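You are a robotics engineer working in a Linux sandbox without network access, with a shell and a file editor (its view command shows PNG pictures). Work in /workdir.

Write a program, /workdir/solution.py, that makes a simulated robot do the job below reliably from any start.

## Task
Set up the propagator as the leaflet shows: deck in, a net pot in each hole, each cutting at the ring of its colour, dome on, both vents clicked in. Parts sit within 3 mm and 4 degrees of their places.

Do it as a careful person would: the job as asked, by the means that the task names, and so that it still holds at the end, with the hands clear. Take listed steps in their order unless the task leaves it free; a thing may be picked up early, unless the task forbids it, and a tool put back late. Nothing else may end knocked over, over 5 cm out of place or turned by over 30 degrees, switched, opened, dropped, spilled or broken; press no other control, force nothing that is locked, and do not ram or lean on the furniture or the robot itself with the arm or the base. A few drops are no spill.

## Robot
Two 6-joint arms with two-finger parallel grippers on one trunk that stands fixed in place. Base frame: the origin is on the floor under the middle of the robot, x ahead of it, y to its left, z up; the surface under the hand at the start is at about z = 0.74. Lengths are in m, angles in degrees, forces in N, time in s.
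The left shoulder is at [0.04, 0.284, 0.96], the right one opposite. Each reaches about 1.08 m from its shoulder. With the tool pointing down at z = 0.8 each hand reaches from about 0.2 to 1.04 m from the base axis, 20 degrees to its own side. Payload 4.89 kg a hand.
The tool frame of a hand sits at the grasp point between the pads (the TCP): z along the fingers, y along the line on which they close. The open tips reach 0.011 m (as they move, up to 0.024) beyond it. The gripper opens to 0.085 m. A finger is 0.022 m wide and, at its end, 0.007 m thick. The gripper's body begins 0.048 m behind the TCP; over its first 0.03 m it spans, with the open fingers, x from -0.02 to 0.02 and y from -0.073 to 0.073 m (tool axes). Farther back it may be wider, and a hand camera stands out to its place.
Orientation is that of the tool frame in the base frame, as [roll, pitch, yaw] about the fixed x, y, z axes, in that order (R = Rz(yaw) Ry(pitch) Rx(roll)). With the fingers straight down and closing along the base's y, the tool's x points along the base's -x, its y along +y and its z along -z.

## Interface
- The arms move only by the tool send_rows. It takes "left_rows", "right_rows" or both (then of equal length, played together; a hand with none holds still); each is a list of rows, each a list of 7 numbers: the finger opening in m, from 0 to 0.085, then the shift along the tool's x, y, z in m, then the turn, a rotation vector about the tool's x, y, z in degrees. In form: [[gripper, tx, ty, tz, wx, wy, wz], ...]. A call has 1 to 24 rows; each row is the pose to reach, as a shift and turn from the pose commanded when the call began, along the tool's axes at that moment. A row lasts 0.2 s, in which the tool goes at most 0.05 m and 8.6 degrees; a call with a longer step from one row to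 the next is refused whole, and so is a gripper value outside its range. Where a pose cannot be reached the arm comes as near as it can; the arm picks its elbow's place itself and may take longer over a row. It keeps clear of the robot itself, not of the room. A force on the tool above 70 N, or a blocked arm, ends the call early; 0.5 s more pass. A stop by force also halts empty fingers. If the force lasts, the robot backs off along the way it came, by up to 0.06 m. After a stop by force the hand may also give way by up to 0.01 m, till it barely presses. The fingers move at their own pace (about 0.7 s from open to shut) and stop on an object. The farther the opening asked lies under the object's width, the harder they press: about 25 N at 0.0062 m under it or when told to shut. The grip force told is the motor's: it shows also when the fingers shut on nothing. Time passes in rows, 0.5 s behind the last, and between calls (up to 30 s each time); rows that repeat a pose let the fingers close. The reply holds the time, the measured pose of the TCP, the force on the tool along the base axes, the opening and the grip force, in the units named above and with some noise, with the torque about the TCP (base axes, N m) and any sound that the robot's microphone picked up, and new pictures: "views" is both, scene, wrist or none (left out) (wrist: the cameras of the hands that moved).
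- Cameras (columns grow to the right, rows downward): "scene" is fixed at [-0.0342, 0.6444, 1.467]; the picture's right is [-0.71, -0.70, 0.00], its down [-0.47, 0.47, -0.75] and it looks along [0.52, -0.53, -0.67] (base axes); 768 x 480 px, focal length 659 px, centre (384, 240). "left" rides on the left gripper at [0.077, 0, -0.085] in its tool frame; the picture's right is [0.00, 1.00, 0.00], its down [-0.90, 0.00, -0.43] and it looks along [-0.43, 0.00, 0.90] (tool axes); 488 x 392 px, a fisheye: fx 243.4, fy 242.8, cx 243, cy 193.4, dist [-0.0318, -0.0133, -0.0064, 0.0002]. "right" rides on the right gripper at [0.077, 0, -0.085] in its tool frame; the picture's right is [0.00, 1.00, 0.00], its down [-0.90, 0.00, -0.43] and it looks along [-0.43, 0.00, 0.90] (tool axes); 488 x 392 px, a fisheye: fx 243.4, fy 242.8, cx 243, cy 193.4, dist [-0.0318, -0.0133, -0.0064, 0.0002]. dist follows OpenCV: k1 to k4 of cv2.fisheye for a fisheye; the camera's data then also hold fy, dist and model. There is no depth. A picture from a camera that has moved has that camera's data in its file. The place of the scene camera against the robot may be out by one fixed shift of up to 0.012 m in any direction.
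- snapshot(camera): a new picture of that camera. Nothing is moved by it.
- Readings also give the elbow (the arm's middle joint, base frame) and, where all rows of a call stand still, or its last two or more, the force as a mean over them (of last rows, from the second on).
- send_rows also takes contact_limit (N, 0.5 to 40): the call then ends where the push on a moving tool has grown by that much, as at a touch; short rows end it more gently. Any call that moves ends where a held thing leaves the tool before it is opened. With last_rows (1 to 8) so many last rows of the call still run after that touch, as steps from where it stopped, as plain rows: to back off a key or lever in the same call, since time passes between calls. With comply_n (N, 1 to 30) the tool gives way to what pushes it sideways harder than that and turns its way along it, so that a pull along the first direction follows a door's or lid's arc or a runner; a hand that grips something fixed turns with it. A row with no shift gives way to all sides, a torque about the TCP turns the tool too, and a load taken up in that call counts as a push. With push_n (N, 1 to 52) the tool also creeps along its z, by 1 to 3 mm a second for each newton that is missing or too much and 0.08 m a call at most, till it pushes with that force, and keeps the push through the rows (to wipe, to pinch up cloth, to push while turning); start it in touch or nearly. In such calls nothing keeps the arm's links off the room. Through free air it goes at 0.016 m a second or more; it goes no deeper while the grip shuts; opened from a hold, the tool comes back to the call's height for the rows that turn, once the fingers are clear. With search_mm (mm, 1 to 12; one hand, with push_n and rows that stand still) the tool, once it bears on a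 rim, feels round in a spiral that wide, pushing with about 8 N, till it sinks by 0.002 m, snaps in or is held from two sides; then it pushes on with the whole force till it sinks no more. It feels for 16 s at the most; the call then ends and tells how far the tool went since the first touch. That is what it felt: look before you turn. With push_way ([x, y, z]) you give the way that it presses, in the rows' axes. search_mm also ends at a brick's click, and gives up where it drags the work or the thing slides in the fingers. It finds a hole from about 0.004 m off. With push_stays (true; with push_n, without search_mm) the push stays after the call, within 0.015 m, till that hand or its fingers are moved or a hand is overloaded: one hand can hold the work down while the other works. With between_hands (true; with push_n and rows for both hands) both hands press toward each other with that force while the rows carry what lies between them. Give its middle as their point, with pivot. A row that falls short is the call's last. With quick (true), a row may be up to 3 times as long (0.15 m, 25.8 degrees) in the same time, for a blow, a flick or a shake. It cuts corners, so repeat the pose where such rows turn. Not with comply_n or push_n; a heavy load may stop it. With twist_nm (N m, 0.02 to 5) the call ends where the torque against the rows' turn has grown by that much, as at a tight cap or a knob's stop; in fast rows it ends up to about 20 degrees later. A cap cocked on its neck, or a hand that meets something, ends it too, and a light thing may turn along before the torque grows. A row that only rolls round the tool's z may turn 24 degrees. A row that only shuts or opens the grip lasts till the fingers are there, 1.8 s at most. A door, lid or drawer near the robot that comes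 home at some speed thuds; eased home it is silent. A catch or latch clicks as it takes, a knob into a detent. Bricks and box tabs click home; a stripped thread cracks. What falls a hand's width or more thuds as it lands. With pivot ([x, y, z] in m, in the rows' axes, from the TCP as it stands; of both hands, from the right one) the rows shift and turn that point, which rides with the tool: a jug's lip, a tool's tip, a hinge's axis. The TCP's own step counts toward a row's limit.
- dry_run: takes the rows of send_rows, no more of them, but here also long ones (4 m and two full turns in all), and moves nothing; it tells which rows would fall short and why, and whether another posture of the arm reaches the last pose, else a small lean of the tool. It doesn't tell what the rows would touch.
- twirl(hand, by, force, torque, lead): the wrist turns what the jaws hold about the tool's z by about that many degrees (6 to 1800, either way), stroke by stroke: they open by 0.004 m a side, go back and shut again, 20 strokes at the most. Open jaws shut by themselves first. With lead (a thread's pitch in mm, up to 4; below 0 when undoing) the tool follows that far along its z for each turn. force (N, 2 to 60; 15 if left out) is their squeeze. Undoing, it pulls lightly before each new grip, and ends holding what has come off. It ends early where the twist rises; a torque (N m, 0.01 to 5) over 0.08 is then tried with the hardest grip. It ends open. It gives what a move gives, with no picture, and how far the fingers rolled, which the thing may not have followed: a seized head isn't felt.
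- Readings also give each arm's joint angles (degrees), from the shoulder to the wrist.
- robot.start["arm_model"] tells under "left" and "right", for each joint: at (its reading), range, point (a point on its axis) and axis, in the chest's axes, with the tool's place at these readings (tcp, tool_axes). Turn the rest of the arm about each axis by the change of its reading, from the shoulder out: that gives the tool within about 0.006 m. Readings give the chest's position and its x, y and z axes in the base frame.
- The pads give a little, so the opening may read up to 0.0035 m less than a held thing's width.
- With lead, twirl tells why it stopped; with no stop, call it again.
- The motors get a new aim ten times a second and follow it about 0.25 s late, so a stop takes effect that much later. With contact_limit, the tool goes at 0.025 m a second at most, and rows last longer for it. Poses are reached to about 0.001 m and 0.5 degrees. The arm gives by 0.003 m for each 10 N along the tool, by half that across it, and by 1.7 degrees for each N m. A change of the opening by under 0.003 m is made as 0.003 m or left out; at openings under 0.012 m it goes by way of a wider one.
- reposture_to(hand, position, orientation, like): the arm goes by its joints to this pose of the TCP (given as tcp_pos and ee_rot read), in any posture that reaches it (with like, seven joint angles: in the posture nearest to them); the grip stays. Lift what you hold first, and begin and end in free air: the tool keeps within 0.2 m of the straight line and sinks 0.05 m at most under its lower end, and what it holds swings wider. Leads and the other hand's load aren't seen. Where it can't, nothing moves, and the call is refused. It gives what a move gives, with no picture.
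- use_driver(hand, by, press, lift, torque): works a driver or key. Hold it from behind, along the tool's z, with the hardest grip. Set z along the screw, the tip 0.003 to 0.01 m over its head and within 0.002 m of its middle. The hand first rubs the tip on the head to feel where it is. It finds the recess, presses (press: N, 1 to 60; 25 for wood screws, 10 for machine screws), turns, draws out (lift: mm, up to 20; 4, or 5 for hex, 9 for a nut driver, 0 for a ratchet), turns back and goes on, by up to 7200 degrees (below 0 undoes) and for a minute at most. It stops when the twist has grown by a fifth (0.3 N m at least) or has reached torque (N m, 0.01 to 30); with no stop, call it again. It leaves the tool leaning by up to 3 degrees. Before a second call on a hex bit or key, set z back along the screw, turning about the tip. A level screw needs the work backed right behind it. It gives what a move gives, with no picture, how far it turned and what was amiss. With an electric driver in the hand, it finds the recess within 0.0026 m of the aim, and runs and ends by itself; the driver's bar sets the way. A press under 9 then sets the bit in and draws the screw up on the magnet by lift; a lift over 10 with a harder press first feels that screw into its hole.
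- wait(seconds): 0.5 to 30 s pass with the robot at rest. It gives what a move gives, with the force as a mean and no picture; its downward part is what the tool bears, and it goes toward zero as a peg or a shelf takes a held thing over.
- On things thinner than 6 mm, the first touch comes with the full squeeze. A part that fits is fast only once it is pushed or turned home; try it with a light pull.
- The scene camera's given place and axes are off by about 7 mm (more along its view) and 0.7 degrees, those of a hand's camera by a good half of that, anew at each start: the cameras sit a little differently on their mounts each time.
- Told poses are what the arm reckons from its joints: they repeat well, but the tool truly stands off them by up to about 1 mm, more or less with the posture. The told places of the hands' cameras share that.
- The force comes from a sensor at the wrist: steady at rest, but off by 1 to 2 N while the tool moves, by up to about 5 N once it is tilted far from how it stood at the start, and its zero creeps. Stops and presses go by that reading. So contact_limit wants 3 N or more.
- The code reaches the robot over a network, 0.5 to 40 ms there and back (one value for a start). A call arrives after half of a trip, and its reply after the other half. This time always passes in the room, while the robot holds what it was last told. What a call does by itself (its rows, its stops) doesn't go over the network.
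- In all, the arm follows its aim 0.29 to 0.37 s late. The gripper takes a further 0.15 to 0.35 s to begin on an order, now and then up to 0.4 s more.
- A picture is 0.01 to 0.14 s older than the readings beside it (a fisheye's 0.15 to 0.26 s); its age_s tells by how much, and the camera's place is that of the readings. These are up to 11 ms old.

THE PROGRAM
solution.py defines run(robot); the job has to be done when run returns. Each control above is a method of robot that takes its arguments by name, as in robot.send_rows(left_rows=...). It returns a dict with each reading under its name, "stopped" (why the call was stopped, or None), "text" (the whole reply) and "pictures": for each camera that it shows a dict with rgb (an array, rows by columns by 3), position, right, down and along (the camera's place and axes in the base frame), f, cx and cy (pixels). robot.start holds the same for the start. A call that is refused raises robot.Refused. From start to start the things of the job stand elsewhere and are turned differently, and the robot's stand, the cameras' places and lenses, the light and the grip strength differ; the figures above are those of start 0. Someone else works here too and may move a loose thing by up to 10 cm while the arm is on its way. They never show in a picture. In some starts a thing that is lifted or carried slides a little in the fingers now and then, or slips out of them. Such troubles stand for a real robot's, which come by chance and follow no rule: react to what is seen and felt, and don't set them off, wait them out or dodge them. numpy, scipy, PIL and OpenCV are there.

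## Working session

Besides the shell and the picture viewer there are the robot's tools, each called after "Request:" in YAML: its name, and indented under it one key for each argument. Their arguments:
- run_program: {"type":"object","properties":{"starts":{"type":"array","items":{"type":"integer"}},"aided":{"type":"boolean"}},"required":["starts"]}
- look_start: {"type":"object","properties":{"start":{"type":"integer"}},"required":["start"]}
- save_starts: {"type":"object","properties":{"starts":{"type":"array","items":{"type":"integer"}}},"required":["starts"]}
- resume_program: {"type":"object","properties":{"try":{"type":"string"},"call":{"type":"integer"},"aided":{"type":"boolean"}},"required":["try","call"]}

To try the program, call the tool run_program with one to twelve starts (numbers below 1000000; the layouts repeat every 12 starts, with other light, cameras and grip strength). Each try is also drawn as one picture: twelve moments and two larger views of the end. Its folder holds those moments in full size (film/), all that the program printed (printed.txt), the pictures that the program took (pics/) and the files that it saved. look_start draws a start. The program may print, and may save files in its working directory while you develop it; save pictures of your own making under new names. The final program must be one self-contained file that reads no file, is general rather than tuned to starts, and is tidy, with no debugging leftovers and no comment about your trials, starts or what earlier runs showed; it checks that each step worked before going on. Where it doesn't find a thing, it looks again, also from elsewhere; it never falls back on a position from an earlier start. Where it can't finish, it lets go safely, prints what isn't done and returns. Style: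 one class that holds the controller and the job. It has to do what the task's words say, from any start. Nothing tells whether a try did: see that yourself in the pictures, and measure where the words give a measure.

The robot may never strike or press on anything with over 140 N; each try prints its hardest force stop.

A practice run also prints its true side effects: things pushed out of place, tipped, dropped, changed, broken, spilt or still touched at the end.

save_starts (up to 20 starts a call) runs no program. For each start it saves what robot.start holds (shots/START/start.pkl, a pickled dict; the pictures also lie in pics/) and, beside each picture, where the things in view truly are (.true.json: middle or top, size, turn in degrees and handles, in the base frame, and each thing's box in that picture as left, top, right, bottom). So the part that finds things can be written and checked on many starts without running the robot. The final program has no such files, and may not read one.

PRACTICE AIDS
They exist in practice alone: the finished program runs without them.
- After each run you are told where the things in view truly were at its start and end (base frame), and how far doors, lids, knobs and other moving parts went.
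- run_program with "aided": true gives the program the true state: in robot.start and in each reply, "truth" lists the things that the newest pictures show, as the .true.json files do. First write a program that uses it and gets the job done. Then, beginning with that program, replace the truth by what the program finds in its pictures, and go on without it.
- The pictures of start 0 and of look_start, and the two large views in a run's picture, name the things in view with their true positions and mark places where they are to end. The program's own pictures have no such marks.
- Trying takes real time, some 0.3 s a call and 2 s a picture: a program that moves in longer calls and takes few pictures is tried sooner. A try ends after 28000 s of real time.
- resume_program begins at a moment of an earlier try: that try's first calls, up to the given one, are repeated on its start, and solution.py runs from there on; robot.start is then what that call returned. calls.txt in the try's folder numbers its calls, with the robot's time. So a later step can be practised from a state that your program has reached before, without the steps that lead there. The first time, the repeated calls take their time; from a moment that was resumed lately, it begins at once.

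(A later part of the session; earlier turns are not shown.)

```bash
cd /workdir/dev; cat p1_geom.py p2a_parts.py; cat sabotage.py harness.py tr.sh
```

```text
"""Sets up a propagator: deck, net pots, cuttings, dome and vents, in the leaflet's order.

The hand cameras are calibrated on the deck's rings. Parts are found by colour, and their poses
by fitting their outlines. Every grasp is checked against a model of the hand and of the things
round it, and every step is checked by sight or feel and tried again if it did not work.
Lengths are in m and angles in degrees. A part's frame has its origin in the middle of its
foot, z up and x along its long side.
"""
from collections import Counter
from functools import partial
from types import SimpleNamespace as Record

import cv2
import numpy as np
from scipy.spatial.transform import Rotation

UP = np.array([0.0, 0.0, 1.0])
DOWN = np.diag([-1.0, 1.0, -1.0])


# ---------------------------------------------------------------- geometry

def turn(yaw, tilt=0.0, roll=0.0):
    return Rotation.from_euler("ZYX", [yaw, tilt, roll], degrees=True).as_matrix()


def angles(R):
    """The yaw, tilt and roll of turn()."""
    return np.degrees([np.arctan2(R[1, 0], R[0, 0]), -np.arcsin(np.clip(R[2, 0], -1, 1)),
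                       np.arctan2(R[2, 1], R[2, 2])])


def tool(yaw, tilt=0.0):
    """Tool axes with level jaws. A positive tilt raises the camera's side of the hand."""
    return turn(yaw, tilt) @ DOWN


def about(vector):
    """The rotation by a rotation vector in radians."""
    return cv2.Rodrigues(np.asarray(vector, float))[0]


def wrap(angle, period=360.0):
    return (angle + period / 2) % period - period / 2


def unit(v):
    return v / (np.linalg.norm(v, axis=-1, keepdims=True) + 1e-12)


def lean(R):
    """How far a part's axis is from upright."""
    return float(np.degrees(np.arccos(np.clip(R[2, 2], -1, 1))))


def apart(a, b):
    """The distance of two places, seen from above."""
    return float(np.hypot(*(np.asarray(a)[:2] - np.asarray(b)[:2])))


def ramp(value, none, full):
    return np.clip((value - none) / (full - none), 0.0, 1.0)


def circle(radius, z, x=0.0, y=0.0, count=32):
    a = np.arange(count) * 2 * np.pi / count
    return np.stack([x + radius * np.cos(a), y + radius * np.sin(a), np.full(count, z)], 1)


def oblong(half_x, half_y, z, corner):
    """A rectangle with rounded corners."""
    a = np.radians(np.repeat([0, 90, 180, 270], 4) + np.tile([0, 30, 60, 90], 4))
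    sx, sy = np.repeat([1, -1, -1, 1], 4), np.repeat([1, 1, -1, -1], 4)
    return np.stack([sx * (half_x - corner) + corner * np.cos(a),
                     sy * (half_y - corner) + corner * np.sin(a), np.full(16, z)], 1)


def stack(*levels):
    """Circles, given by radius and height, round the z axis."""
    return np.vstack([circle(radius, z) for radius, z in levels])


def dense(loop, spacing=0.004):
    """Evenly spaced points along a closed line."""
    loop = np.vstack([loop, loop[:1]])
    run = np.r_[0, np.cumsum(np.linalg.norm(np.diff(loop, axis=0), axis=1))]
    stops = np.linspace(0, run[-1], max(int(run[-1] / spacing), 8), endpoint=False)
    return np.stack([np.interp(stops, run, column) for column in loop.T], 1)


def patch(a, b, c, d, count=5):
    """Points that cover a four-cornered face."""
    u, v = np.indices((count, count)).reshape(2, -1, 1) / (count - 1)
    return (1 - u) * ((1 - v) * a + v * b) + u * ((1 - v) * d + v * c)


def placed(part, points):
    """Points of a part's frame, in the base frame."""
    return points @ part.R.T + part.p


def altered(part, **changes):
    return Record(**{**vars(part), **changes})


def outer(part, p, R):
    """A part that is given in the frame (p, R), in the base frame."""
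    return altered(part, p=R @ part.p + p, R=R @ part.R)


def inner(part, p, R):
    """A part in the frame (p, R)."""
    return altered(part, p=(part.p - p) @ R, R=R.T @ part.R)


def skin(*parts):
    return np.vstack([np.zeros((0, 3))] + [placed(part, SHAPES[part.kind].skin) for part in parts])


# ---------------------------------------------------------------- the parts

RINGS = {"lime": 0.06, "marbled": 0.0, "purple": -0.06}
HOLES = [(colour, np.array([x, y, 0.005])) for colour, x in RINGS.items() for y in (-0.033, 0.033)]
VENT_HOLES = [np.array([x, 0.0, 0.098]) for x in (-0.058, 0.058)]
SUNK = {"pot": 0.036, "cutting": 0.032, "vent": 0.007}    # a seated part's foot, under the top of its hole
SEATS = {"base": 0.0, "deck": 0.042, "dome": 0.047}       # a seated part's foot, over the base's foot
TOPS = {"deck": 0.005, "dome": 0.098}                     # where the holes are
HOLDERS = {"pot": "deck", "cutting": "deck", "vent": "dome"}
PLACES = {(kind, index): HOLES[index][0] if kind == "cutting" else None      # with the colour that each one wants
          for kind, holes in (("pot", HOLES), ("cutting", HOLES), ("vent", VENT_HOLES)) for index in range(len(holes))}
BOARD = 0.009                                             # the thickness of the board that the parts stand on
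BLADES = np.array([[(0, 0, 58), (5, 12, 75), (22, 2, 93), (5, -11, 76)],
                   [(2, 0, 69), (-4, 12, 85), (-23, -2, 102), (-4, -14, 84)],
                   [(0, 0, 70), (8, -2, 90), (3, 6, 103), (-5, -1, 91)]]) / 1000
LEAVES = np.vstack([patch(*blade) for blade in BLADES])
PLATE, FIN = oblong(0.098, 0.068, 0.005, 0.004), oblong(0.044, 0.003, 0.027, 0.001)
BARE = np.array([point for point in patch(*PLATE[2::4] * [0.95, 0.93, 1], count=50)     # off the holes and the fin's shadow
                 if min(apart(point, hole) for _, hole in HOLES) > 0.024 and (np.abs(point[:2]) > [0.055, 0.022]).any()])
RIM, HANDLE = oblong(0.1021, 0.0721, 0.057, 0.0075), oblong(0.022, 0.007, 0.1185, 0.003)
HANDLE_TOP = oblong(0.0205, 0.0055, 0.12, 0.0015)

# pieces: convex bodies whose outlines are fitted, each with its colour
# marks: points that show a colour (weight > 0) or do not (weight < 0), all about one height
# skin: points that the hand keeps clear of
SHAPES = {
    "base": Record(
        pieces=[("dark green", np.vstack([RIM, RIM * [1, 1, 0]]))], middle=0.057, period=180,
        marks=[("green", dense(RIM * [0.92, 0.9, 1], 0.01), 1), ("green", dense(RIM * [1.2, 1.3, 1], 0.01), -1)],
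        skin=np.vstack([dense(RIM), dense(oblong(0.1, 0.07, 0.057, 0.004)), dense(RIM * [1, 1, 0.5], 0.01)])),
    "deck": Record(
        pieces=[(colour, circle(0.0273, z, x, y)) for colour, (x, y, z) in HOLES], middle=0.005, period=360,
        marks=[(colour, circle(radius, z, x, y, 16), weight / 4) for colour, (x, y, z) in HOLES
               for radius, weight in ((0.0245, 1), (0.0125, -0.5), (0.032, -0.5)) if colour != "marbled"],
        skin=np.vstack([dense(PLATE, 0.008), dense(FIN), dense(FIN * [1, 1, 0.5])])),
    "dome": Record(
        pieces=[("green", np.vstack([HANDLE_TOP, HANDLE, HANDLE - 0.019 * UP, HANDLE_TOP - 0.022 * UP])),
                ("clear", oblong(0.0966, 0.0666, 0.0, 0.005)),
                ("dim", np.vstack([oblong(0.098, 0.068, 0.0, 0.004), oblong(0.0937, 0.0638, 0.095, 0.005)]))],
        middle=0.11, period=180,
        marks=[("green", dense(HANDLE * [0.8, 0.4, 1]), 1), ("green", dense(HANDLE * [1.6, 3, 1]), -1)],
        skin=np.vstack([dense(oblong(0.098 - 0.05 * z, 0.068 - 0.05 * z, z, 0.004), 0.008) for z in (0, 0.05, 0.098)]
                       + [dense(HANDLE_TOP), dense(HANDLE), dense(HANDLE - 0.011 * UP)])),
    "pot": Record(
        pieces=[("black", stack((0.022, 0.034), (0.022, 0.0385))), ("black", stack((0.0147, 0), (0.019, 0.034)))],
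        middle=0.023, period=1,
        marks=[("black", stack((0.005, 0.023), (0.013, 0.023)), 1), ("black", circle(0.032, 0.023), -0.6)],
        skin=stack((0.0143, 0), (0.0167, 0.018), (0.022, 0.036), (0.022, 0.039))),
    "cutting": Record(
        pieces=[("brown", stack((0.0122, 0), (0.0159, 0.0415))), ("soil", circle(0.0155, 0.0415))],
        middle=0.024, period=1,
        marks=[("brown", stack((0.004, 0.024), (0.009, 0.024)), 1), ("brown", circle(0.03, 0.024), -0.6)],
        skin=np.vstack([stack((0.012, 0), (0.014, 0.021), (0.0156, 0.042)), LEAVES])),
    "vent": Record(
        pieces=[("orange", stack((0.0162, 0.0067), (0.0162, 0.0158), (0.0138, 0.0185))),
                ("orange", stack((0.0088, 0), (0.0088, 0.007)))],
        middle=0.013, period=1,
        marks=[("orange", stack((0.008, 0.013), (0.013, 0.013)), 1), ("orange", circle(0.026, 0.013), -1)],
        skin=stack((0.00875, 0), (0.016, 0.007), (0.016, 0.019))),
}

# z: where the pads take a part; depth: how far the tips go past that; wide: the opening to come with
GRIPS = {
    "deck": Record(z=0.018, depth=0.008, width=0.006, wide=0.05),
    "dome": Record(z=0.11, depth=0.007, width=0.014, wide=0.06),
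    "pot": Record(z=0.037, depth=0.008, width=0.044, wide=0.06),
    "cutting": Record(z=0.042, depth=0.0075, width=0.031, wide=0.046),
    "vent": Record(z=0.013, depth=0.003, width=0.032, wide=0.046),
}

# How well a pixel shows each colour, from its brightness and two hues. The board reads 1, 0, 0.
COLOURS = {
    "green": lambda light, red, yellow: ramp(red, -0.1, -0.2) * ramp(red + 0.4 * yellow, -0.05, -0.13),
    "lime": lambda light, red, yellow: ramp(red, 0.0, -0.07) * ramp(yellow + red, 0.02, 0.12),
    "marbled": lambda light, red, yellow: ramp(light, 0.6, 1.3),
    "purple": lambda light, red, yellow: ramp(red - yellow, 0.2, 0.4),
    "leaf": lambda light, red, yellow: np.maximum(
        ramp(yellow - 2 * red, 0.08, 0.25) * ramp(red + 0.4 * yellow, -0.2, -0.13), ramp(red - yellow, 0.2, 0.4)),
    "black": lambda light, red, yellow: ramp(light, 0.68, 0.48) * ramp(np.hypot(red, yellow), 0.26, 0.17),
    "brown": lambda light, red, yellow: (ramp(light, 0.74, 0.6) * ramp(1.35 * red - yellow, 0.0, 0.07)
                                         * ramp(yellow, -0.03, 0.05)),
    "board": lambda light, red, yellow: ramp(light, 0.55, 0.7) * ramp(np.hypot(red, yellow), 0.15, 0.08),
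    "clear": lambda light, red, yellow: 3 * (np.log(light + 0.05) + red + yellow),  # falls at glass, not at the board's edge
    "dim": lambda light, red, yellow: -3 * np.log(light + 0.05),
    "dark green": lambda light, red, yellow: COLOURS["green"](light, red, yellow) + 0.3 * ramp(light, 0.9, 0.3),
    "soil": lambda light, red, yellow: COLOURS["brown"](light, red, yellow) * ramp(light, 0.1, 0.45),
    "orange": lambda light, red, yellow: (ramp(light + 1.3 * red, 0.85, 1.0) * ramp(yellow, -0.1, -0.03)
                                          * ramp(red - 0.5 * np.maximum(yellow, 0), 0.04, 0.1)),
}


# ---------------------------------------------------------------- the hand

def tips(opening):
    """How far the fingertips reach beyond the TCP."""
    return float(np.interp(opening, [0, 0.03, 0.044, 0.06, 0.085], [0.0243, 0.024, 0.0223, 0.0194, 0.0113]))


def hand_bars(opening):
    """One half of the hand as rounded bars: two ends (y, z), a radius, and the span in x. The pad is first."""
    pad, end = opening / 2, tips(opening)
    joint, heel = (pad + 0.007, end - 0.0445), (pad + 0.025, end - 0.046)
    elbow = (np.interp(opening, [0, 0.032, 0.085], [0.055, 0.061, 0.067]),
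             np.interp(opening, [0, 0.032, 0.085], [-0.064, -0.07, -0.085]))
    return np.array([[*a, *b, radius, low, high] for a, b, radius, low, high in (
        ((pad + 0.0035, end - 0.003), (pad + 0.0035, end - 0.034), 0.0035, -0.011, 0.011),
        ((pad + 0.009, end - 0.009), (pad + 0.009, end - 0.044), 0.0045, -0.011, 0.011),
        (joint, (0.014, -0.077), 0.006, -0.019, 0.019),
        (joint, heel, 0.006, -0.014, 0.014),
        (heel, elbow, 0.006, -0.014, 0.014),
        ((0, -0.054), (0.011, -0.054), 0.006, -0.02, 0.02),
        ((0.011, -0.054), (0.035, -0.078), 0.006, -0.02, 0.02),
        ((0, -0.082), (0.035, -0.082), 0.012, -0.032, 0.032),
        ((0, -0.097), (0.008, -0.097), 0.018, -0.056, 0.1),
        ((0, -0.125), (0, -0.25), 0.04, -0.04, 0.04))])


def gap(points, bars):
    """The least distance of points (in the tool's frame) from the hand; below zero inside it."""
    if not len(points):
        return 1.0
    flat = np.stack([np.abs(points[:, 1]), points[:, 2]], 1)[:, None] - bars[:, :2]
    along = bars[:, 2:4] - bars[:, :2]
    share = np.clip((flat * along).sum(2) / (along ** 2).sum(1), 0, 1)
    across = np.linalg.norm(flat - share[..., None] * along, axis=2) - bars[:, 4]
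    beside = np.maximum(bars[:, 5] - points[:, :1], points[:, :1] - bars[:, 6])
    outside = np.hypot(np.maximum(across, 0), np.maximum(beside, 0))
    return float((outside + np.minimum(np.maximum(across, beside), 0)).min())


def hand_corners(opening):
    """The corners of a box round each bar of the whole hand."""
    return np.array([[(x, side * (y + dy), z + dz) for x in bar[5:] for y, z in (bar[:2], bar[2:4])
                      for dy in (-bar[4], bar[4]) for dz in (-bar[4], bar[4])]
                     for bar in hand_bars(opening) for side in (-1, 1)])

def PRESET(c):
    rng = np.random.default_rng(int(abs(c.robot.start['left_tcp_pos'][0] * 1e4 + c.robot.start['right_tcp_pos'][1] * 1e7)))
    pick = lambda n, k: sorted(rng.choice(n, k, replace=False).tolist())
    plan = {'deck': [0] if rng.random() < .3 else [], 'pot': pick(6, 1), 'cutting': pick(7, 2),
            'dome': [0] if rng.random() < .4 else [], 'vent': [0, 2]}
    _say('PLAN', plan); count = Counter(); send = c.send; st = dict(left=None)
    def arm(name):
        fn = getattr(c, name)
        def w(*a):
            k = c.held.kind; st['left'] = rng.uniform(.5, 3.5 if k == 'vent' else 7) if count[k] in plan[k] else None; count[k] += 1
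            try: return fn(*a)
            finally: st['left'] = None
        setattr(c, name, w)
    arm('insert'); arm('lower_into_base')
    def s(rows, **o):
        rows = np.array(rows, float)
        if st['left'] is not None and c.held:
            steps = np.linalg.norm(np.diff(np.vstack([np.zeros(3), rows[:, 1:4]]), axis=0), axis=1)
            ends = np.cumsum(np.maximum(.2, steps / .025 if 'contact_limit' in o else 0 * steps))
            if ends[-1] + .5 > st['left'] and 'views' not in o:
                k = min(int(np.searchsorted(ends, st['left'])), len(rows) - 1); st['left'] = None
                if 'contact_limit' in o: rows = rows[:k + 1] * [1, .5, .5, .5, 1, 1, 1]
                rows[max(k - 2, 0):, 0] = c.width() + .02; send(rows[:k + 1], **o); c.robot.wait(seconds=1)
                _say('[%d] DROPPED %s at' % (c.robot.n, c.held.kind), np.round(c.pose()[0], 3))
                if 'contact_limit' in o: raise Trouble('the held thing left the tool (practice)')
                return 'the held thing left the tool (practice)'
            st['left'] -= ends[-1] + .5
        return send(rows, **o)
    c.send = s


# ==== DEV HARNESS ====
import pickle as _pk, time as _tm, traceback as _tb
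_LOG = None
def _say(*a):
    print(*a, file=_LOG, flush=True)
class _Proxy:
    def __init__(s, r):
        s._r = r; s.start = r.start; s.Refused = r.Refused; s.n = 0; s.truth = r.start.get('truth') or []; s.t = 0
        s.f = open('log.pkl', 'wb'); s._log('start', {}, r.start)
    def _log(s, name, kw, d):
        if s.f is None: return
        e = {k: v for k, v in d.items() if k not in ('pictures', 'text') and (k != 'truth' or d.get('pictures'))}
        e['pictures'] = {c: {k: v for k, v in p.items() if k != 'rgb'} for c, p in d.get('pictures', {}).items()}
        _pk.dump((name, kw, e), s.f); s.f.flush()
    def __getattr__(s, name):
        fn = getattr(s._r, name)
        def call(**kw):
            d = fn(**kw); s.n += 1; s._log(name, kw, d); s.t = d.get('time_s', s.t)
            if d.get('truth'): s.truth = d['truth']
            h = 'left' if 'left_rows' in kw else 'right'
            if d.get('stopped'): _say('      [%d] STOPPED %s' % (s.n, d['stopped'][14:75]), np.round(d[h + '_tcp_pos'], 4), np.round(d[h + '_wrist_force'], 1))
            if d.get('heard'): _say('      [%d] heard %s' % (s.n, d['heard']), np.round(d[h + '_tcp_pos'], 4), np.round(d[h + '_wrist_force'], 1))
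            return d
        return call
_MID = {'pot': .0195, 'cutting': .052, 'vent': .0095, 'deck': .0135, 'dome': .06, 'base': .0285}
def _fmt(x, c=None):
    if isinstance(x, Record) and hasattr(x, 'kind'):
        s = '<%s %s y%.1f l%.1f' % (getattr(x, 'colour', None) or x.kind, (x.p * 1000).round(1).tolist(), angles(x.R)[0], lean(x.R))
        if hasattr(x, 'share'): s += ' s%.2f' % x.share
        T = [t for t in (c.robot.truth if c else []) if x.kind in t['name']]
        if T:
            m = placed(x, _MID[x.kind] * UP); t = min(T, key=lambda t: np.linalg.norm(m - t['centre']))
            if np.linalg.norm(m - t['centre']) < .04: s += ' err%s t%d' % (((m - t['centre']) * 1000).round(1).tolist(), t['tilt'])
        return s + '>'
    if isinstance(x, Record): return 'view'
    if isinstance(x, np.ndarray) and x.ndim == 2 and x.shape != (3, 3): return 'arr'
    if isinstance(x, np.ndarray): return str((x * 1000).round(1).tolist()) if x.ndim == 1 else 'R%s' % angles(x @ DOWN).round(1).tolist()
    if isinstance(x, (list, tuple)): return '[' + ' '.join(_fmt(y, c) for y in x[:3]) + (' ..%d' % len(x) if len(x) > 3 else '') + ']'
    if isinstance(x, float): return '%.4g' % x
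    return str(x)
_DEPTH = [0]; _C = [None]
def _wrap(name, after=None):
    fn = getattr(Propagator, name)
    def w(self, *a, **k):
        ind = '  ' * _DEPTH[0]; _DEPTH[0] += 1
        if name in ('fill', 'put_in_base', 'make_ready', 'recover', 'begin', 'pick'): _say(ind + '[%d %.0fs] > %s %s %s' % (self.robot.n, self.robot.t, self.hand, name, ' '.join(_fmt(x, self) for x in a)))
        try: r = fn(self, *a, **k)
        except Trouble as e:
            _say(ind + '[%d] !! %s: %s' % (self.robot.n, name, e)); raise
        finally: _DEPTH[0] -= 1
        if name not in ('fill', 'put_in_base', 'make_ready', 'recover', 'begin'):
            _say(ind + '[%d] %s(%s) = %s %s' % (self.robot.n, name, ' '.join(_fmt(x) for x in a if isinstance(x, (str, int))), _fmt(r, self), after(self) if after else ''))
        return r
    setattr(Propagator, name, w)
def _held(c): return 'held %s w%.1f -> %s' % (_fmt(c.held), c.width() * 1000, _fmt(outer(c.held, *c.pose()), c))
for _n, _a in dict(fill=None, put_in_base=None, make_ready=None, recover=None, begin=None, check=None, search_top=lambda c: ' '.join(_fmt(p, c) for p in c.loose if p.p[2] > c.board + .02), review=lambda c: str(sorted(c.seated)), put_back=None, pick=_held, check_hold=_held, follow=None, locate=None, sits=None, way_in=None, release=None, inspect=lambda c: _fmt(c.loose[-1:], c),
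                   click=lambda c: _fmt(c.pose()[0]), lower=lambda c: _fmt(c.pose()[0]) + ' f%s t%s' % (np.round(c.reading[c.hand + '_wrist_force'], 1).tolist(), np.round(c.reading[c.hand + '_torque'], 2).tolist()),
                   calibrate=lambda c: 'off %s board %.4f' % (_fmt(c.offset[c.hand]), c.board),
                   survey=lambda c: ''.join('\n        ' + _fmt(p, c) + ' %.2f' % p.score for p in c.loose + [c.big[k] for k in ('dome',) if k in c.big])).items():
    if hasattr(Propagator, _n): _wrap(_n, _a)
_fit = fit
def fit(views, part, *a, **k):
    r = _fit(views, part, *a, **k)
    if _tb.extract_stack(limit=2)[0].name in ('pick', 'sits', 'follow', 'check_hold'):
        _say('  ' * _DEPTH[0] + '  fit s%.2f d%s' % (r.share, ((r.p - part.p) * 1000).round(1).tolist()))
    return r
def run(robot):
    global _LOG
    _LOG = open('dbg.txt', 'w'); t0 = _tm.time()
    c = _C[0] = Propagator(_Proxy(robot))
    if 'PRESET' in globals(): PRESET(c)
    try: c.run()
    except Exception:
        _say(_tb.format_exc()); print(_tb.format_exc()[-700:])
    _say('END calls %d sim %.0f s real %.0f s' % (c.robot.n, c.robot.t, _tm.time() - t0))
#!/bin/bash
grep -v '  fit\|^        <\|sits(\|follow\|way_in\|survey\|review\|!! fill\|!! make_ready\|> .* recover\|> .* fill\|> .* make_ready\|locate(\|search_top(.*None $' /workdir/runs/$1/dbg.txt | sed 's/^ *//; s/the force on the tool changed by as much as/force/; s/; the commanded.*//' | cut -c1-175
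```

```bash
cd /workdir/dev; cat p2b_sight.py
```

```text
# ---------------------------------------------------------------- pictures

def new_view(picture):
    """A hand camera's picture, with the camera's told place."""
    u, _, vt = np.linalg.svd(np.array([picture["right"], picture["down"], picture["along"]], float).T)
    view = Record(told_p=np.array(picture["position"], float), told_R=u @ vt, lens=np.array(picture["dist"], float),
                  focus=np.array([picture["f"], picture["fy"]]), centre=np.array([picture["cx"], picture["cy"]]),
                  rgb=cv2.GaussianBlur(np.asarray(picture["rgb"], np.float32), (0, 0), 0.6), shows={})
    view.seen = np.zeros(view.rgb.shape[:2], np.float32)
    cv2.circle(view.seen, tuple(int(c) for c in view.centre), int(0.93 * picture["f"]), 1, -1)
    view.seen[:3] = view.seen[-3:] = 0
    return view


def mount(view, offset):
    """Sets the camera's true place from its offset (shift and turn) on the hand."""
    view.p, view.R = view.told_p + view.told_R @ offset[:3], view.told_R @ about(offset[3:])


def project(view, points):
    local = (points - view.p) @ view.R
    off = np.hypot(local[..., 0], local[..., 1]) + 1e-12
    angle = np.minimum(np.arctan2(off, local[..., 2]), 1.3)
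    square, k = angle * angle, view.lens
    bent = angle * (1 + square * (k[0] + square * (k[1] + square * (k[2] + square * k[3]))))
    return view.centre + view.focus * local[..., :2] * (bent / off)[..., None]


def sample(image, pixels):
    grid = pixels.astype(np.float32).reshape(-1, pixels.shape[-2], 2)
    return cv2.remap(image, grid, None, cv2.INTER_LINEAR).reshape(pixels.shape[:-1] + image.shape[2:])


def hide(view, points, margin=4):
    """Marks what a convex body covers as not seen."""
    hull = cv2.convexHull(project(view, points).astype(np.int32))
    cv2.fillConvexPoly(view.seen, hull, 0)
    cv2.polylines(view.seen, [hull], True, 0, 2 * margin)


def board_tint(view, points):
    """The colour of the board, which is the most common bright one at these points."""
    pixels = project(view, points)
    rgb = sample(view.rgb, pixels)[sample(view.seen, pixels) > 0.99]
    low, high = np.percentile(rgb.sum(1), [50, 85])
    tint = np.median(rgb[(rgb.sum(1) >= low) & (rgb.sum(1) <= high)], 0)
    return tint / tint.mean()


def balance(view, tint):
    """Takes the camera's colour cast and exposure out of a picture."""
    rgb = view.rgb / tint
    light = rgb.mean(2)
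    plain = (view.seen > 0) & (np.ptp(rgb, axis=2) < 0.12 * light)
    view.rgb = rgb / np.percentile(light[plain if plain.sum() > 2000 else view.seen > 0], 80)


def hues(rgb):
    light = rgb.mean(-1)
    return light, (rgb[..., 0] - rgb[..., 1]) / (light + 0.1), (rgb[..., 1] - rgb[..., 2]) / (light + 0.1)


def shows(view, colour):
    if colour not in view.shows:
        view.shows[colour] = COLOURS[colour](*hues(view.rgb)).astype(np.float32)
    return view.shows[colour]


def shown(views, colour, points, least=1):
    """How well each point shows a colour, as a mean over the views that see it."""
    total = count = 0
    for view in views:
        pixels = project(view, points)
        seen = sample(view.seen, pixels)
        total, count = total + seen * sample(shows(view, colour), pixels), count + seen
    return total / np.maximum(count, least)


def brightness(views, points):
    """The usual brightness at some points, where they are seen."""
    spots = [(view, project(view, points)) for view in views]
    return np.median([1.0, *(light for view, at in spots for light in sample(view.rgb, at).mean(1)[sample(view.seen, at) > 0.99])])


def veils(views, part, points):
    """How plainly a part shows in front of those of some points that it ought to hide."""
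    total = count = 0
    for view in views:
        behind, pixels = altered(view, seen=view.seen.copy()), project(view, points)
        hide(behind, skin(part), 1)
        weights = sample(view.seen - behind.seen, pixels)
        total += weights @ sample(shows(view, SHAPES[part.kind].pieces[0][0]), pixels)
        count += weights.sum()
    return total / max(count, 10 * len(views))


def search(views, kind, area, foot, least=0.3):
    """Where in an area (two corners) a part with its foot at that height may be; the best comes first."""
    shape, cell = SHAPES[kind], 0.002
    xs, ys = (np.arange(low, high, cell) for low, high in zip(*area))
    grid = np.stack([*np.meshgrid(xs, ys, indexing="ij"), np.full((len(xs), len(ys)), foot + shape.middle)], -1)
    maps = {colour: shown(views, colour, grid, min(len(views), 2)) for colour in {mark[0] for mark in shape.marks}}
    half = int(max(np.linalg.norm(points[:, :2], axis=1).max() for _, points, _ in shape.marks) / cell) + 2
    yaws, scores = np.arange(0, shape.period, 6), []
    for yaw in yaws:
        kernels = {colour: np.zeros((2 * half + 1,) * 2, np.float32) for colour in maps}
        for colour, points, weight in shape.marks:
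            cells = np.round(points @ turn(yaw).T / cell).astype(int) + half
            np.add.at(kernels[colour], (cells[:, 0], cells[:, 1]), weight / len(points))
        scores.append(sum(cv2.filter2D(maps[c], -1, kernels[c], borderType=cv2.BORDER_CONSTANT) for c in maps))
    best, yaw = cv2.GaussianBlur(np.max(scores, 0), (0, 0), 1), yaws[np.argmax(scores, 0)]
    peaks = np.argwhere((best > least) & (best == cv2.dilate(best, np.ones((19, 19), np.uint8))))
    found = [Record(kind=kind, p=np.array([xs[i], ys[j], foot]), R=turn(yaw[i, j]), score=best[i, j]) for i, j in peaks]
    return sorted(found, key=lambda part: -part.score)[:16]


# ---------------------------------------------------------------- fitting outlines

def outline(corners, eye):
    """Points round the outline of a convex body as seen from a place, in order."""
    ahead = unit(corners.mean(0) - eye)
    side = unit(np.cross(ahead, np.eye(3)[np.argmin(np.abs(ahead))]))
    local = (corners - eye) @ np.array([side, np.cross(ahead, side), ahead]).T
    order = cv2.convexHull((1000 * local[:, :2] / local[:, 2:]).astype(np.float32), returnPoints=False).ravel()
    return dense(corners[order], max(0.0025, np.ptp(corners, axis=0).max() / 40))


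def edges(view, part, reach):
    """Points of a part's outline, their normals in the picture, and how far along them (pixels) the edge is."""
    eye = (view.p - part.p) @ part.R
    loops = [(colour, outline(corners, eye)) for colour, corners in SHAPES[part.kind].pieces]
    flat = [project(view, placed(part, points)) for _, points in loops]
    steps, rows = np.arange(-reach - 2, reach + 2.1, 0.5), []
    for (colour, points), pixels in zip(loops, flat):
        along = unit(np.roll(pixels, -1, 0) - np.roll(pixels, 1, 0))
        normals = along[:, ::-1] * [1, -1]
        lines = pixels[:, None] + normals[:, None] * steps[:, None]
        rgb = sum(sample(view.rgb, lines + shift * along[:, None]) for shift in (-1, 0, 1)) / 3
        inside = COLOURS[colour](*hues(rgb))
        contrast = np.linalg.norm(rgb[:, 6:-2] ** 2 - rgb[:, 2:-6] ** 2, axis=2)
        fall = ramp(inside[:, :-8] - inside[:, 8:], 0.05, 0.5) * sample(view.seen, lines[:, 4:-4])
        usable = sample(view.seen, pixels[:, None] + normals[:, None] * [[-3], [3]]).min(1) > 0.99
        usable &= points[:, 2] >= getattr(part, "sunk", -1)
        if colour == "clear":                                           # only where the wall is seen from inside
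            outward = (points[:, :2] / points[:, :2].max(0)) ** 15
            usable &= (unit(outward) * (eye - points)[:, :2]).sum(1) < -0.07 * (eye - points)[:, 2]
        if part.kind in ("pot", "vent"):                                # their two pieces hide each other's edges
            other = flat[pixels is flat[0]].astype(np.float32)
            usable &= [cv2.pointPolygonTest(other, point, False) < 0 for point in (pixels + 1.5 * normals).tolist()]
        if part.kind == "cutting":                                      # leaves hide the plug, and a stand its foot
            leaf = sample(shows(view, "leaf"), lines)
            fall *= 1 - leaf[:, 8:]
            usable &= leaf[:, len(steps) // 2 - 4:len(steps) // 2 + 3].max(1) < 0.5
            usable &= (colour == "brown") if lean(part.R) > 30 else (points[:, 2] > 0.008)
        strength = np.cbrt(contrast) * fall * np.exp(-0.5 * (steps[4:-4] / (1.5 * reach)) ** 2)
        each, best = np.arange(len(points)), strength.argmax(1)
        near = np.clip(best[:, None] + np.arange(-2, 3), 1, contrast.shape[1] - 2)
        top = near[each, contrast[each[:, None], near].argmax(1)]
        a, b, c = (contrast[each, top + shift] for shift in (-1, 0, 1))
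        offsets = steps[4:-4][top] + 0.5 * np.clip(0.5 * (a - c) / np.minimum(a - 2 * b + c, -1e-6), -1, 1)
        offsets[(strength[each, best] < 0.07) | (b < 0.015)] = np.nan
        rows.append(np.c_[points, normals, offsets][usable])
    rows = np.vstack(rows)
    return rows[:, :3], rows[:, 3:5], rows[:, 5]


def fit(views, part, shift=0.01, swing=10.0, axes=np.eye(3), reaches=(7, 5, 3, 2, 2), offset=None):
    """The part, moved so that its outline lies on the edges in the views.

    shift and swing tell how far it may be off, along and about the axes. Where the camera's offset
    is given, that is fitted too. The result's share is how much of the outline was found.
    """
    part = altered(part)
    middle = SHAPES[part.kind].middle * UP
    spread = np.r_[np.ones(3) * shift, np.radians(np.ones(3) * swing), 0.4,
                   [1e-7] * 6 if offset is None else [0.006] * 3 + [0.01] * 3]
    total = np.zeros(13)                    # pose, the edges' bias in pixels, and the camera's offset
    for reach in reaches:
        rows, misses = [], []
        for view in views:
            points, normals, offsets = edges(view, part, reach)
            points = placed(part, points)
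            moved = project(view, points + 1e-5 * np.eye(4, 3)[:, None])
            slopes = ((moved[:3] - moved[3]) * normals).sum(2).T / 1e-5
            rows.append(np.c_[slopes @ axes, np.cross(points - placed(part, middle), slopes) @ axes, np.ones(len(points)),
                              -slopes @ view.R, -np.cross(points - view.p, slopes) @ view.R])
            misses.append(offsets - total[6])
        J, miss = np.vstack(rows) * spread, np.concatenate(misses)
        J, wanted, step = J[~np.isnan(miss)], miss[~np.isnan(miss)], np.zeros(13)
        for scale in (1.0, 0.6, 0.35, 0.3):
            weight = 1.5 / (1 + ((wanted - J @ step) / (scale * reach)) ** 2) ** 2
            step = np.linalg.solve(J.T @ (J * weight[:, None]) + np.eye(13), J.T @ (weight * wanted) - total / spread)
        part.share = (np.abs(wanted - J @ step) < 1.0).sum() / max(len(miss), 20)
        step *= spread
        total += step
        centre = placed(part, middle) + axes @ step[:3]
        part.R = about(axes @ step[3:6]) @ part.R
        part.p = centre - part.R @ middle
        if offset is not None:
            offset += step[7:]
            for view in views:
                mount(view, offset)
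    return part


def leaning(views, kind, area, board):
    """Fits of a deck or a dome that may lean on something, from many first guesses."""
    middle, tilts = SHAPES[kind].middle * UP, range(-36, 37, 18)
    guesses = [guess for rise in np.arange(-0.03, 0.1, 0.015) for guess in search(views, kind, area, board + rise, 0.15)[:2]]
    fits = [fit(views, altered(guess, R=R, p=placed(guess, middle) - R @ middle), 0.01, 15, reaches=(16, 12, 9, 6, 4))
            for guess in sorted(guesses, key=lambda part: -part.score)[:3]
            for R in (guess.R @ turn(0, pitch, roll) for pitch in tilts for roll in tilts)]
    return [fit(views, part) for part in sorted(fits, key=lambda part: -part.share)[:2]]


def spin_leaves(views, part):
    """Turns a cutting about its stem to where its leaves are seen, and names their colour."""
    turns = np.array([part.R @ turn(yaw) for yaw in range(0, 360, 10)])
    window = np.indices((160, 160)).T - 80.0
    leafy, seen, yellow, masks = [], [], [], np.zeros((len(turns), len(views), 160, 160), np.uint8)
    for index, view in enumerate(views):
        centre, zoom = project(view, placed(part, 0.082 * UP)), 0.15 / np.linalg.norm(view.p - placed(part, 0.082 * UP))
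        pixels = centre + zoom * window
        seen.append(sample(view.seen, pixels))
        leafy.append(sample(shows(view, "leaf"), pixels) * seen[-1])
        yellow.append(hues(sample(view.rgb, pixels))[2])
        for mask, R in zip(masks[:, index], turns):
            for blade in (project(view, BLADES @ R.T + part.p) - centre) / zoom + 80.5:
                cv2.fillConvexPoly(mask, cv2.convexHull(blade.astype(np.int32)), 1)
    covered, area = (np.array([np.sum(maps, where=mask > 0) for mask in masks]) for maps in (np.array(leafy), np.array(seen)))
    scores = covered - 0.4 * area
    best = np.argmax(scores + 0.5 * (np.roll(scores, 1) + np.roll(scores, -1)))
    part.R, part.leafy = turns[best], covered[best] / max(area[best], 1)
    yellow = np.r_[np.array(yellow)[(masks[best] > 0) & (np.array(leafy) > 0.5)], 0.0]
    part.yellow = np.percentile(yellow, 85)
    part.colour = "purple" if np.median(yellow) < -0.05 else "lime" if part.yellow > 0.48 else "marbled"
    return part


def facing(views, point, count=6):
    """The nearest views that see a point."""
    seeing = [view for view in views if sample(view.seen, project(view, point[None]))[0] > 0.99]
    return sorted(seeing, key=lambda view: np.linalg.norm(view.p - point))[:count]


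def slots(views, part):
    """How much of the pattern round a vent's top is that of its six slots, in the view that shows them best."""
    rings = [placed(part, circle(0.0095, z, count=36)) for z in (0.016, 0.0185)]
    waves = np.abs(np.fft.rfft([sample(view.rgb, project(view, ring)).mean(1) for view in views for ring in rings])) ** 2
    return float((waves[:, 6] / (waves[:, 1:].sum(1) + 4e-4 * waves[:, 0])).max())


def identify(views, guess):
    """The pose of a small part that search() found, whether it stands or lies; None if it is not such a part."""
    shape = SHAPES[guess.kind]
    middle = shape.middle * UP
    views = facing(views, placed(guess, middle))
    if len(views) < 2:
        return None
    cube = placed(guess, middle) + (np.indices((13, 13, 13)).reshape(3, -1).T - [6, 6, 7]) * 0.004
    centre = np.average(cube, 0, shown(views, shape.pieces[0][0], cube, 2) ** 6 + 1e-9)
    poses = [np.eye(3)] + [turn(yaw, 86) for yaw in range(0, 360, 30)] + [DOWN]
    trials = [Record(kind=guess.kind, colour=None, p=centre - R @ middle, R=R) for R in poses]
    if guess.kind == "cutting":
        trials[1:] = sorted(trials[1:-1], key=lambda part: -shown(views, "leaf", placed(part, LEAVES)).mean())[:3]
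    fits = []
    for part in trials:
        part = fit(views, part, swing=(1, 1, 12) if part.kind == "vent" else 12)
        part.score = part.share
        if part.kind == "cutting":
            part.score *= ramp(spin_leaves(views, part).leafy, 0.1, 0.5)
        if part.kind == "vent":            # it is nearly as round from every side, but only its top has slots
            part.score *= 0.4 + ramp(slots(views[:4], part), 0.15, 0.35) if lean(part.R) < 20 else 0.85
        fits.append(part)
        if part.score > 0.8:
            break
    part = max(fits, key=lambda part: part.score)
    return part if part.score > 0.5 else None
```

```bash
cd /workdir/dev; ./tr.sh 018_start64 | grep -A60 'DROPPED vent' | head -110
```

```text
[501] DROPPED vent at [0.591 0.048 0.965]
[535] inspect() = None [<vent [497.1, 16.3, 767.9] y178.3 l179.9 s0.95 err[1.1, 0.3, 0.4] t180>]
[535 933s] > right pick <vent [406.2, -7.7, 749.6] y-1.6 l0.0 s0.84> R[-60.0, -0.0, 0.0]
[540] lower() = True [405.2, -9.2, 782.8] f[-0.3, -0.2, -0.6] t[0.02, -0.07, 0.02]
[542] pick() = None held <vent [0.3, 0.1, 33.2] y121.9 l179.6 s0.89> w31.6 -> <vent [404.5, -9.3, 780.2] y-1.5 l0.0 s0.89>
[545] check_hold() = view held <vent [0.3, 0.1, 33.2] y121.9 l179.6 s0.80> w31.6 -> <vent [591.2, 47.5, 930.6] y117.8 l0.3 s0.80>
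[548] lower() = True [592.0, 48.7, 922.2] f[-0.8, -0.6, -0.3] t[0.1, -0.05, 0.0]
[549] STOPPED  11 (right hand): force [0.5918 0.0488 0.921 ] [-0.3 -0.4  0.2]
[549] heard snap [0.5918 0.0488 0.921 ] [-0.3 -0.4  0.2]
[549] click() = None [591.8, 48.8, 921.0]
[551] release() = <vent [591.8, 48.5, 887.8] y117.8 l0.1 s0.80> 
[588] inspect() = None [<vent [496.2, 17.1, 768.4] y178.1 l179.9 s0.91 err[0.2, 1.1, 0.9] t180>]
[588 1019s] > left pick <vent [496.2, 17.1, 768.4] y178.1 l179.9 s0.91 err[0.2, 1.1, 0.9] t180> R[39.7, -45.0, 0.0]
[590] STOPPED  4 (left hand): force w [0.4874 0.0098 0.8217] [-1.4  0.8  0.9]
[590] !! pick: stopped in row 4 (left hand): force was asked
[626] inspect() = None [<vent [497.0, 16.4, 768.0] y-176.3 l179.8 s0.94 err[1.0, 0.4, 0.5] t180>]
[626 1080s] > right pick <vent [497.0, 16.4, 768.0] y-176.3 l179.8 s0.94 err[1.0, 0.4, 0.5] t180> R[-25.3, -37.5, 0.0]
[628] STOPPED  4 (right hand): force  [0.489  0.0198 0.8187] [-3.3  1.5 -0.2]
[628] !! pick: stopped in row 4 (right hand): force was asked
[664] inspect() = None [<vent [496.1, 16.9, 767.7] y-176.6 l180.0 s0.94 err[0.1, 0.9, 0.2] t180>]
[699] inspect() = None [<vent [497.1, 16.5, 768.7] y-178.9 l179.8 s0.94 err[1.1, 0.5, 1.2] t180>]
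[699 1189s] > right pick <vent [497.1, 16.5, 768.7] y-178.9 l179.8 s0.94 err[1.1, 0.5, 1.2] t180> R[-26.5, -37.5, -0.0]
[701] STOPPED  4 (right hand): force  [0.4902 0.0203 0.8199] [-2.8  1.3 -0.5]
[701] !! pick: stopped in row 4 (right hand): force was asked
[737] inspect() = None [<vent [496.3, 17.0, 768.2] y178.3 l179.9 s0.94 err[0.3, 1.0, 0.7] t180>]
[772] inspect() = None [<vent [496.8, 16.4, 767.8] y-180.0 l179.9 s0.87 err[0.8, 0.4, 0.3] t180>]
[772 1301s] > right pick <vent [496.8, 16.4, 767.8] y-180.0 l179.9 s0.87 err[0.8, 0.4, 0.3] t180> R[-32.7, -37.5, 0.0]
[774] STOPPED  4 (right hand): force  [0.4904 0.0213 0.8358] [-2.7  1.2 -0.9]
[774] !! pick: stopped in row 4 (right hand): force was asked
[810] inspect() = None [<vent [496.3, 16.9, 768.1] y-179.2 l180.0 s0.92 err[0.3, 0.9, 0.6] t180>]
[845] inspect() = None [<vent [497.1, 16.3, 768.2] y-177.6 l179.9 s0.91 err[1.1, 0.4, 0.7] t180>]
[845 1416s] > right pick <vent [497.1, 16.3, 768.2] y-177.6 l179.9 s0.91 err[1.1, 0.4, 0.7] t180> R[-57.1, -45.0, -0.0]
[847] STOPPED  2 (right hand): force  [0.491  0.0262 0.9031] [-3.5  2.  -1.1]
[847] !! pick: stopped in row 2 (right hand): force was asked
[884] inspect() = None [<vent [496.2, 17.1, 768.2] y-179.3 l179.9 s0.96 err[0.2, 1.1, 0.7] t180>]
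[884 1475s] > left pick <vent [496.2, 17.1, 768.2] y-179.3 l179.9 s0.96 err[0.2, 1.1, 0.7] t180> R[83.7, -45.0, -0.0]
[886] STOPPED  2 (left hand): force w [0.4952 0.006  0.9101] [-1.   0.5  1.4]
[886] !! pick: stopped in row 2 (left hand): force was asked
END calls 890 sim 1490 s real 2359 s
```

```bash
cd /workdir/dev; ./tr.sh 018_start63 | grep -A60 'DROPPED vent' | head -110
```

```text
[463] DROPPED vent at [ 0.482 -0.042  0.965]
[490 870s] > right pick <vent [330.3, 9.2, 749.2] y1.8 l0.0 s0.70> R[20.0, -0.0, 0.0]
[493] !! pick: the vent is not where it was
[523 918s] > left pick <vent [379.8, 55.8, 749.2] y1.8 l0.0 s0.75> R[-60.0, -0.0, 0.0]
[528] lower() = True [379.9, 55.5, 782.9] f[0.0, -0.8, 1.7] t[0.11, 0.01, 0.02]
[530] pick() = None held <vent [-0.4, 0.0, 33.6] y118.5 l180.0 s1.00> w31.8 -> <vent [379.7, 55.1, 779.5] y1.9 l0.0 s1.00>
[533] check_hold() = view held <vent [-0.4, 0.0, 33.6] y118.5 l180.0 s1.00> w31.8 -> <vent [540.2, -67.9, 932.6] y1.5 l0.3 s1.00>
[536] lower() = True [539.9, -68.2, 922.2] f[0.1, 0.1, 1.9] t[-0.03, 0.0, 0.01]
[537] STOPPED  9 (left hand): force w [ 0.5405 -0.0682  0.921 ] [ 0.3 -0.6  2.7]
[537] heard snap [ 0.5405 -0.0682  0.921 ] [ 0.3 -0.6  2.7]
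[537] click() = None [540.5, -68.2, 921.0]
[539] release() = <vent [540.8, -68.7, 887.4] y1.5 l0.2 s1.00> 
[539 948s] > left pick <vent [303.5, -34.6, 749.2] y-0.3 l0.0 s0.63 err[1.5, 0.4, 9.7] t0> R[-60.0, -0.0, 0.0]
[545] lower() = True [299.8, -31.5, 782.1] f[0.0, -0.1, 1.3] t[0.04, 0.0, 0.03]
[546] !! pick: the fingers did not close on the vent
[576 1006s] > right pick <vent [300.2, -34.7, 740.2] y-1.6 l0.0 s0.53 err[1.2, 2.3, 0.7] t0> R[-30.0, -0.0, 0.0]
[581] lower() = True [300.0, -36.0, 774.5] f[-0.1, 0.9, 0.7] t[-0.12, -0.01, 0.0]
[583] pick() = None held <vent [0.3, 0.0, 34.4] y151.7 l179.8 s0.77> w31.8 -> <vent [299.3, -36.1, 770.1] y-1.8 l0.0 s0.77 err[-0.7, -0.1, -0.4] t1>
[584] heard thud, thud [ 0.2996 -0.0363  0.9644] [ 0.2  1.2 -0.1]
[585] heard thud [ 0.2997 -0.0363  0.9642] [ 0.4  1.  -0.4]
[585] DROPPED vent at [ 0.3   -0.036  0.964]
END calls 1229 sim 1986 s real 3205 s
```

```bash
cd /workdir/dev; export OMP_NUM_THREADS=1 OPENBLAS_NUM_THREADS=1; cat calls.py; timeout 100 python calls.py 018_start64 586 592 j; timeout 100 python calls.py 018_start64 626 630 j; timeout 100 python calls.py 018_start64 845 848 j; grep -n 'locate(dome\|locate(base' /workdir/runs/018_start64/dbg.txt | tail -4; ls /workdir/runs/018_start64 /workdir/runs/018_start64/film
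```

```text
import sys,numpy as np
from data import load
L=load(sys.argv[1]); np.set_printoptions(precision=1,suppress=True,linewidth=200)
for i in range(int(sys.argv[2]),int(sys.argv[3])+1):
    n,k,e=L[i]; h='left' if 'left_rows' in k else 'right'; rows=k.get(h+'_rows',[[0]*7])
    print(i,h[0],len(rows),np.array(rows[-1])*[1e3,1e3,1e3,1e3,1,1,1],{a:b for a,b in k.items() if 'rows' not in a} or '','->',np.array(e[h+'_tcp_pos'])*1e3,np.array(e[h+'_ee_rot']),'f',np.array(e[h+'_wrist_force']),np.round(e[h+'_torque'],2).tolist(),'j',np.round(e[h+'_joint angles']).astype(int) if len(sys.argv)>4 else '',(e['stopped'] or '')[:22])
586 l 1 [85.   3.3  0.  -9.2  0.  -0.  -0. ]  -> [546.7  97.7 946. ] [ 180.   -19.9 -179.6] f [ 0.2 -0.2 -2.2] [0.03, 0.12, -0.03] j [18 25  0 86 92 84 17] 
587 l 5 [  85.     1.2 -161.2   -0.2   -0.1    0.1    0.4]  -> [546.7 -63.9 947.3] [179.7 -20.  179.9] f [ 0.2 -0.2 -1.4] [0.05, 0.12, -0.01] j [30 38  0 66 86 80 28] 
588 l 1 [85.  0.  0.  0.  0.  0.  0.] {'views': 'wrist'} -> [546.6 -63.8 947.2] [179.9 -20.  179.9] f [ 0.  -0.2 -1.6] [0.06, 0.09, -0.01] j [30 38  0 66 86 80 28] 
589 l 11 [ 85.   55.8  73.6  19.7  -9.  -62.2 -41. ]  -> [487.6  10.3 947.4] [-179.9   44.6 -140.3] f [-0.1  0.7  1.4] [-0.16, 0.1, -0.05] j [ 47  23   0 104 130 134  86] 
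590 l 4 [ 46.  102.   -0.1 103.1  -0.1  -0.4  -0. ] {'contact_limit': 4} -> [487.4   9.8 821.7] [-180.    45.1 -140.4] f [-1.4  0.8  0.9] [-0.17, 0.04, -0.12] j [ 47  36   0 108 147 135  86] stopped in row 4 (left
591 l 1 [52.4  0.   0.   0.   0.   0.   0. ]  -> [487.5  10.4 821.9] [ 179.9   45.1 -140.4] f [-2.7  1.6  0.8] [-0.2, 0.06, -0.12] j [ 47  36   0 108 147 135  86] 
592 l 4 [ 52.4 -88.5   0.2 -88.2   0.   -0.    0. ]  -> [488.   10.  947.3] [ 179.9   45.  -140.4] f [-0.8  0.7  1.1] [-0.14, 0.02, -0.09] j [ 47  24   0 104 130 135  86] 
626 r 1 [85.  0.  0.  0.  0.  0.  0.] {'views': 'wrist'} -> [546.7 -63.1 945.5] [ 179.7  -20.1 -179.8] f [ 0.8 -0.9 -1.1] [0.13, 0.09, -0.04] j [20 27  0 82 91 83 19] 
627 r 9 [ 85.   54.1  83.   17.8   4.3 -56.7  26.1]  -> [490.   20.1 948.6] [-179.9   37.6  154.5] f [-2.1  1.1 -0.8] [-0.14, -0.24, 0.04] j [ 46  22   0 105 141 126  68] 
628 r 4 [ 46.   89.6  -0.2 116.1  -0.2   0.1  -0.2] {'contact_limit': 4} -> [489.   19.8 818.7] [-179.8   37.6  155. ] f [-3.3  1.5 -0.2] [-0.14, -0.24, 0.03] j [ 46  35   0 110 158 125  67] stopped in row 4 (righ
629 r 1 [52.  0.  0.  0.  0.  0.  0.]  -> [489.1  19.7 818.8] [-179.8   37.6  155. ] f [-2.4  1.7 -0.4] [-0.19, -0.24, -0.02] j [ 46  35   0 110 158 125  67] 
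630 r 3 [ 52.  -70.   -0.3 -90.8   0.   -0.    0. ]  -> [489.3  19.4 933.3] [-179.8   37.6  155. ] f [-2.6  1.4 -1. ] [-0.18, -0.31, 0.0] j [ 46  23   0 106 143 125  67] 
845 r 1 [85.  0.  0.  0.  0.  0.  0.] {'views': 'wrist'} -> [546.5 -63.2 946. ] [179.9 -20.1 180. ] f [ 0.3 -1.2 -0.8] [0.17, 0.02, -0.06] j [20 27  0 82 91 83 19] 
846 r 12 [ 85.   52.7  88.9  17.5  13.  -59.4  58.6]  -> [491.1  25.9 948.4] [179.6  45.4 122.8] f [-2.4  1.5 -0.6] [-0.19, -0.21, 0.14] j [ 49  31   0  86 102 133 112] 
847 r 4 [ 46.  104.1  -0.8 102.8   0.4   0.4  -0. ] {'contact_limit': 4} -> [491.   26.2 903.1] [179.8  45.  122.9] f [-3.5  2.  -1.1] [-0.28, -0.28, 0.15] j [ 49  34   0  88 108 133 112] stopped in row 2 (righ
848 r 1 [52.  0.  0.  0.  0.  0.  0.]  -> [490.8  26.3 903.9] [179.7  45.  122.8] f [-4.3  0.9  1. ] [-0.22, -0.29, 0.13] j [ 49  34   0  88 108 133 112] 
43:  [75] locate(base) = <base [591.0, -10.4, 749.6] y89.6 l0.0 s0.88 err[1.0, -0.4, 1.1] t0> 
420:  [458] locate(dome) = <dome [616.3, 260.2, 749.6] y51.2 l0.0 s0.95 err[0.3, 0.2, 0.6] t0> 
435:  [472] locate(base) = <base [590.5, -9.6, 749.6] y90.2 l0.0 s0.89 err[0.5, 0.4, 1.1] t0> 
447:  [491] locate(dome) = <dome [590.8, -10.4, 796.6] y-89.9 l0.0 s0.84 err[-0.2, -0.4, 0.6] t0> 
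/workdir/runs/018_start64:
calls.txt
dbg.txt
film
film.png
log.pkl
pics
printed.txt
solution.py

/workdir/runs/018_start64/film:
00_0s.png
01_52s.png
02_90s.png
03_153s.png
04_240s.png
05_369s.png
06_511s.png
07_701s.png
08_872s.png
09_1077s.png
10_1263s.png
11_1490s.png
```

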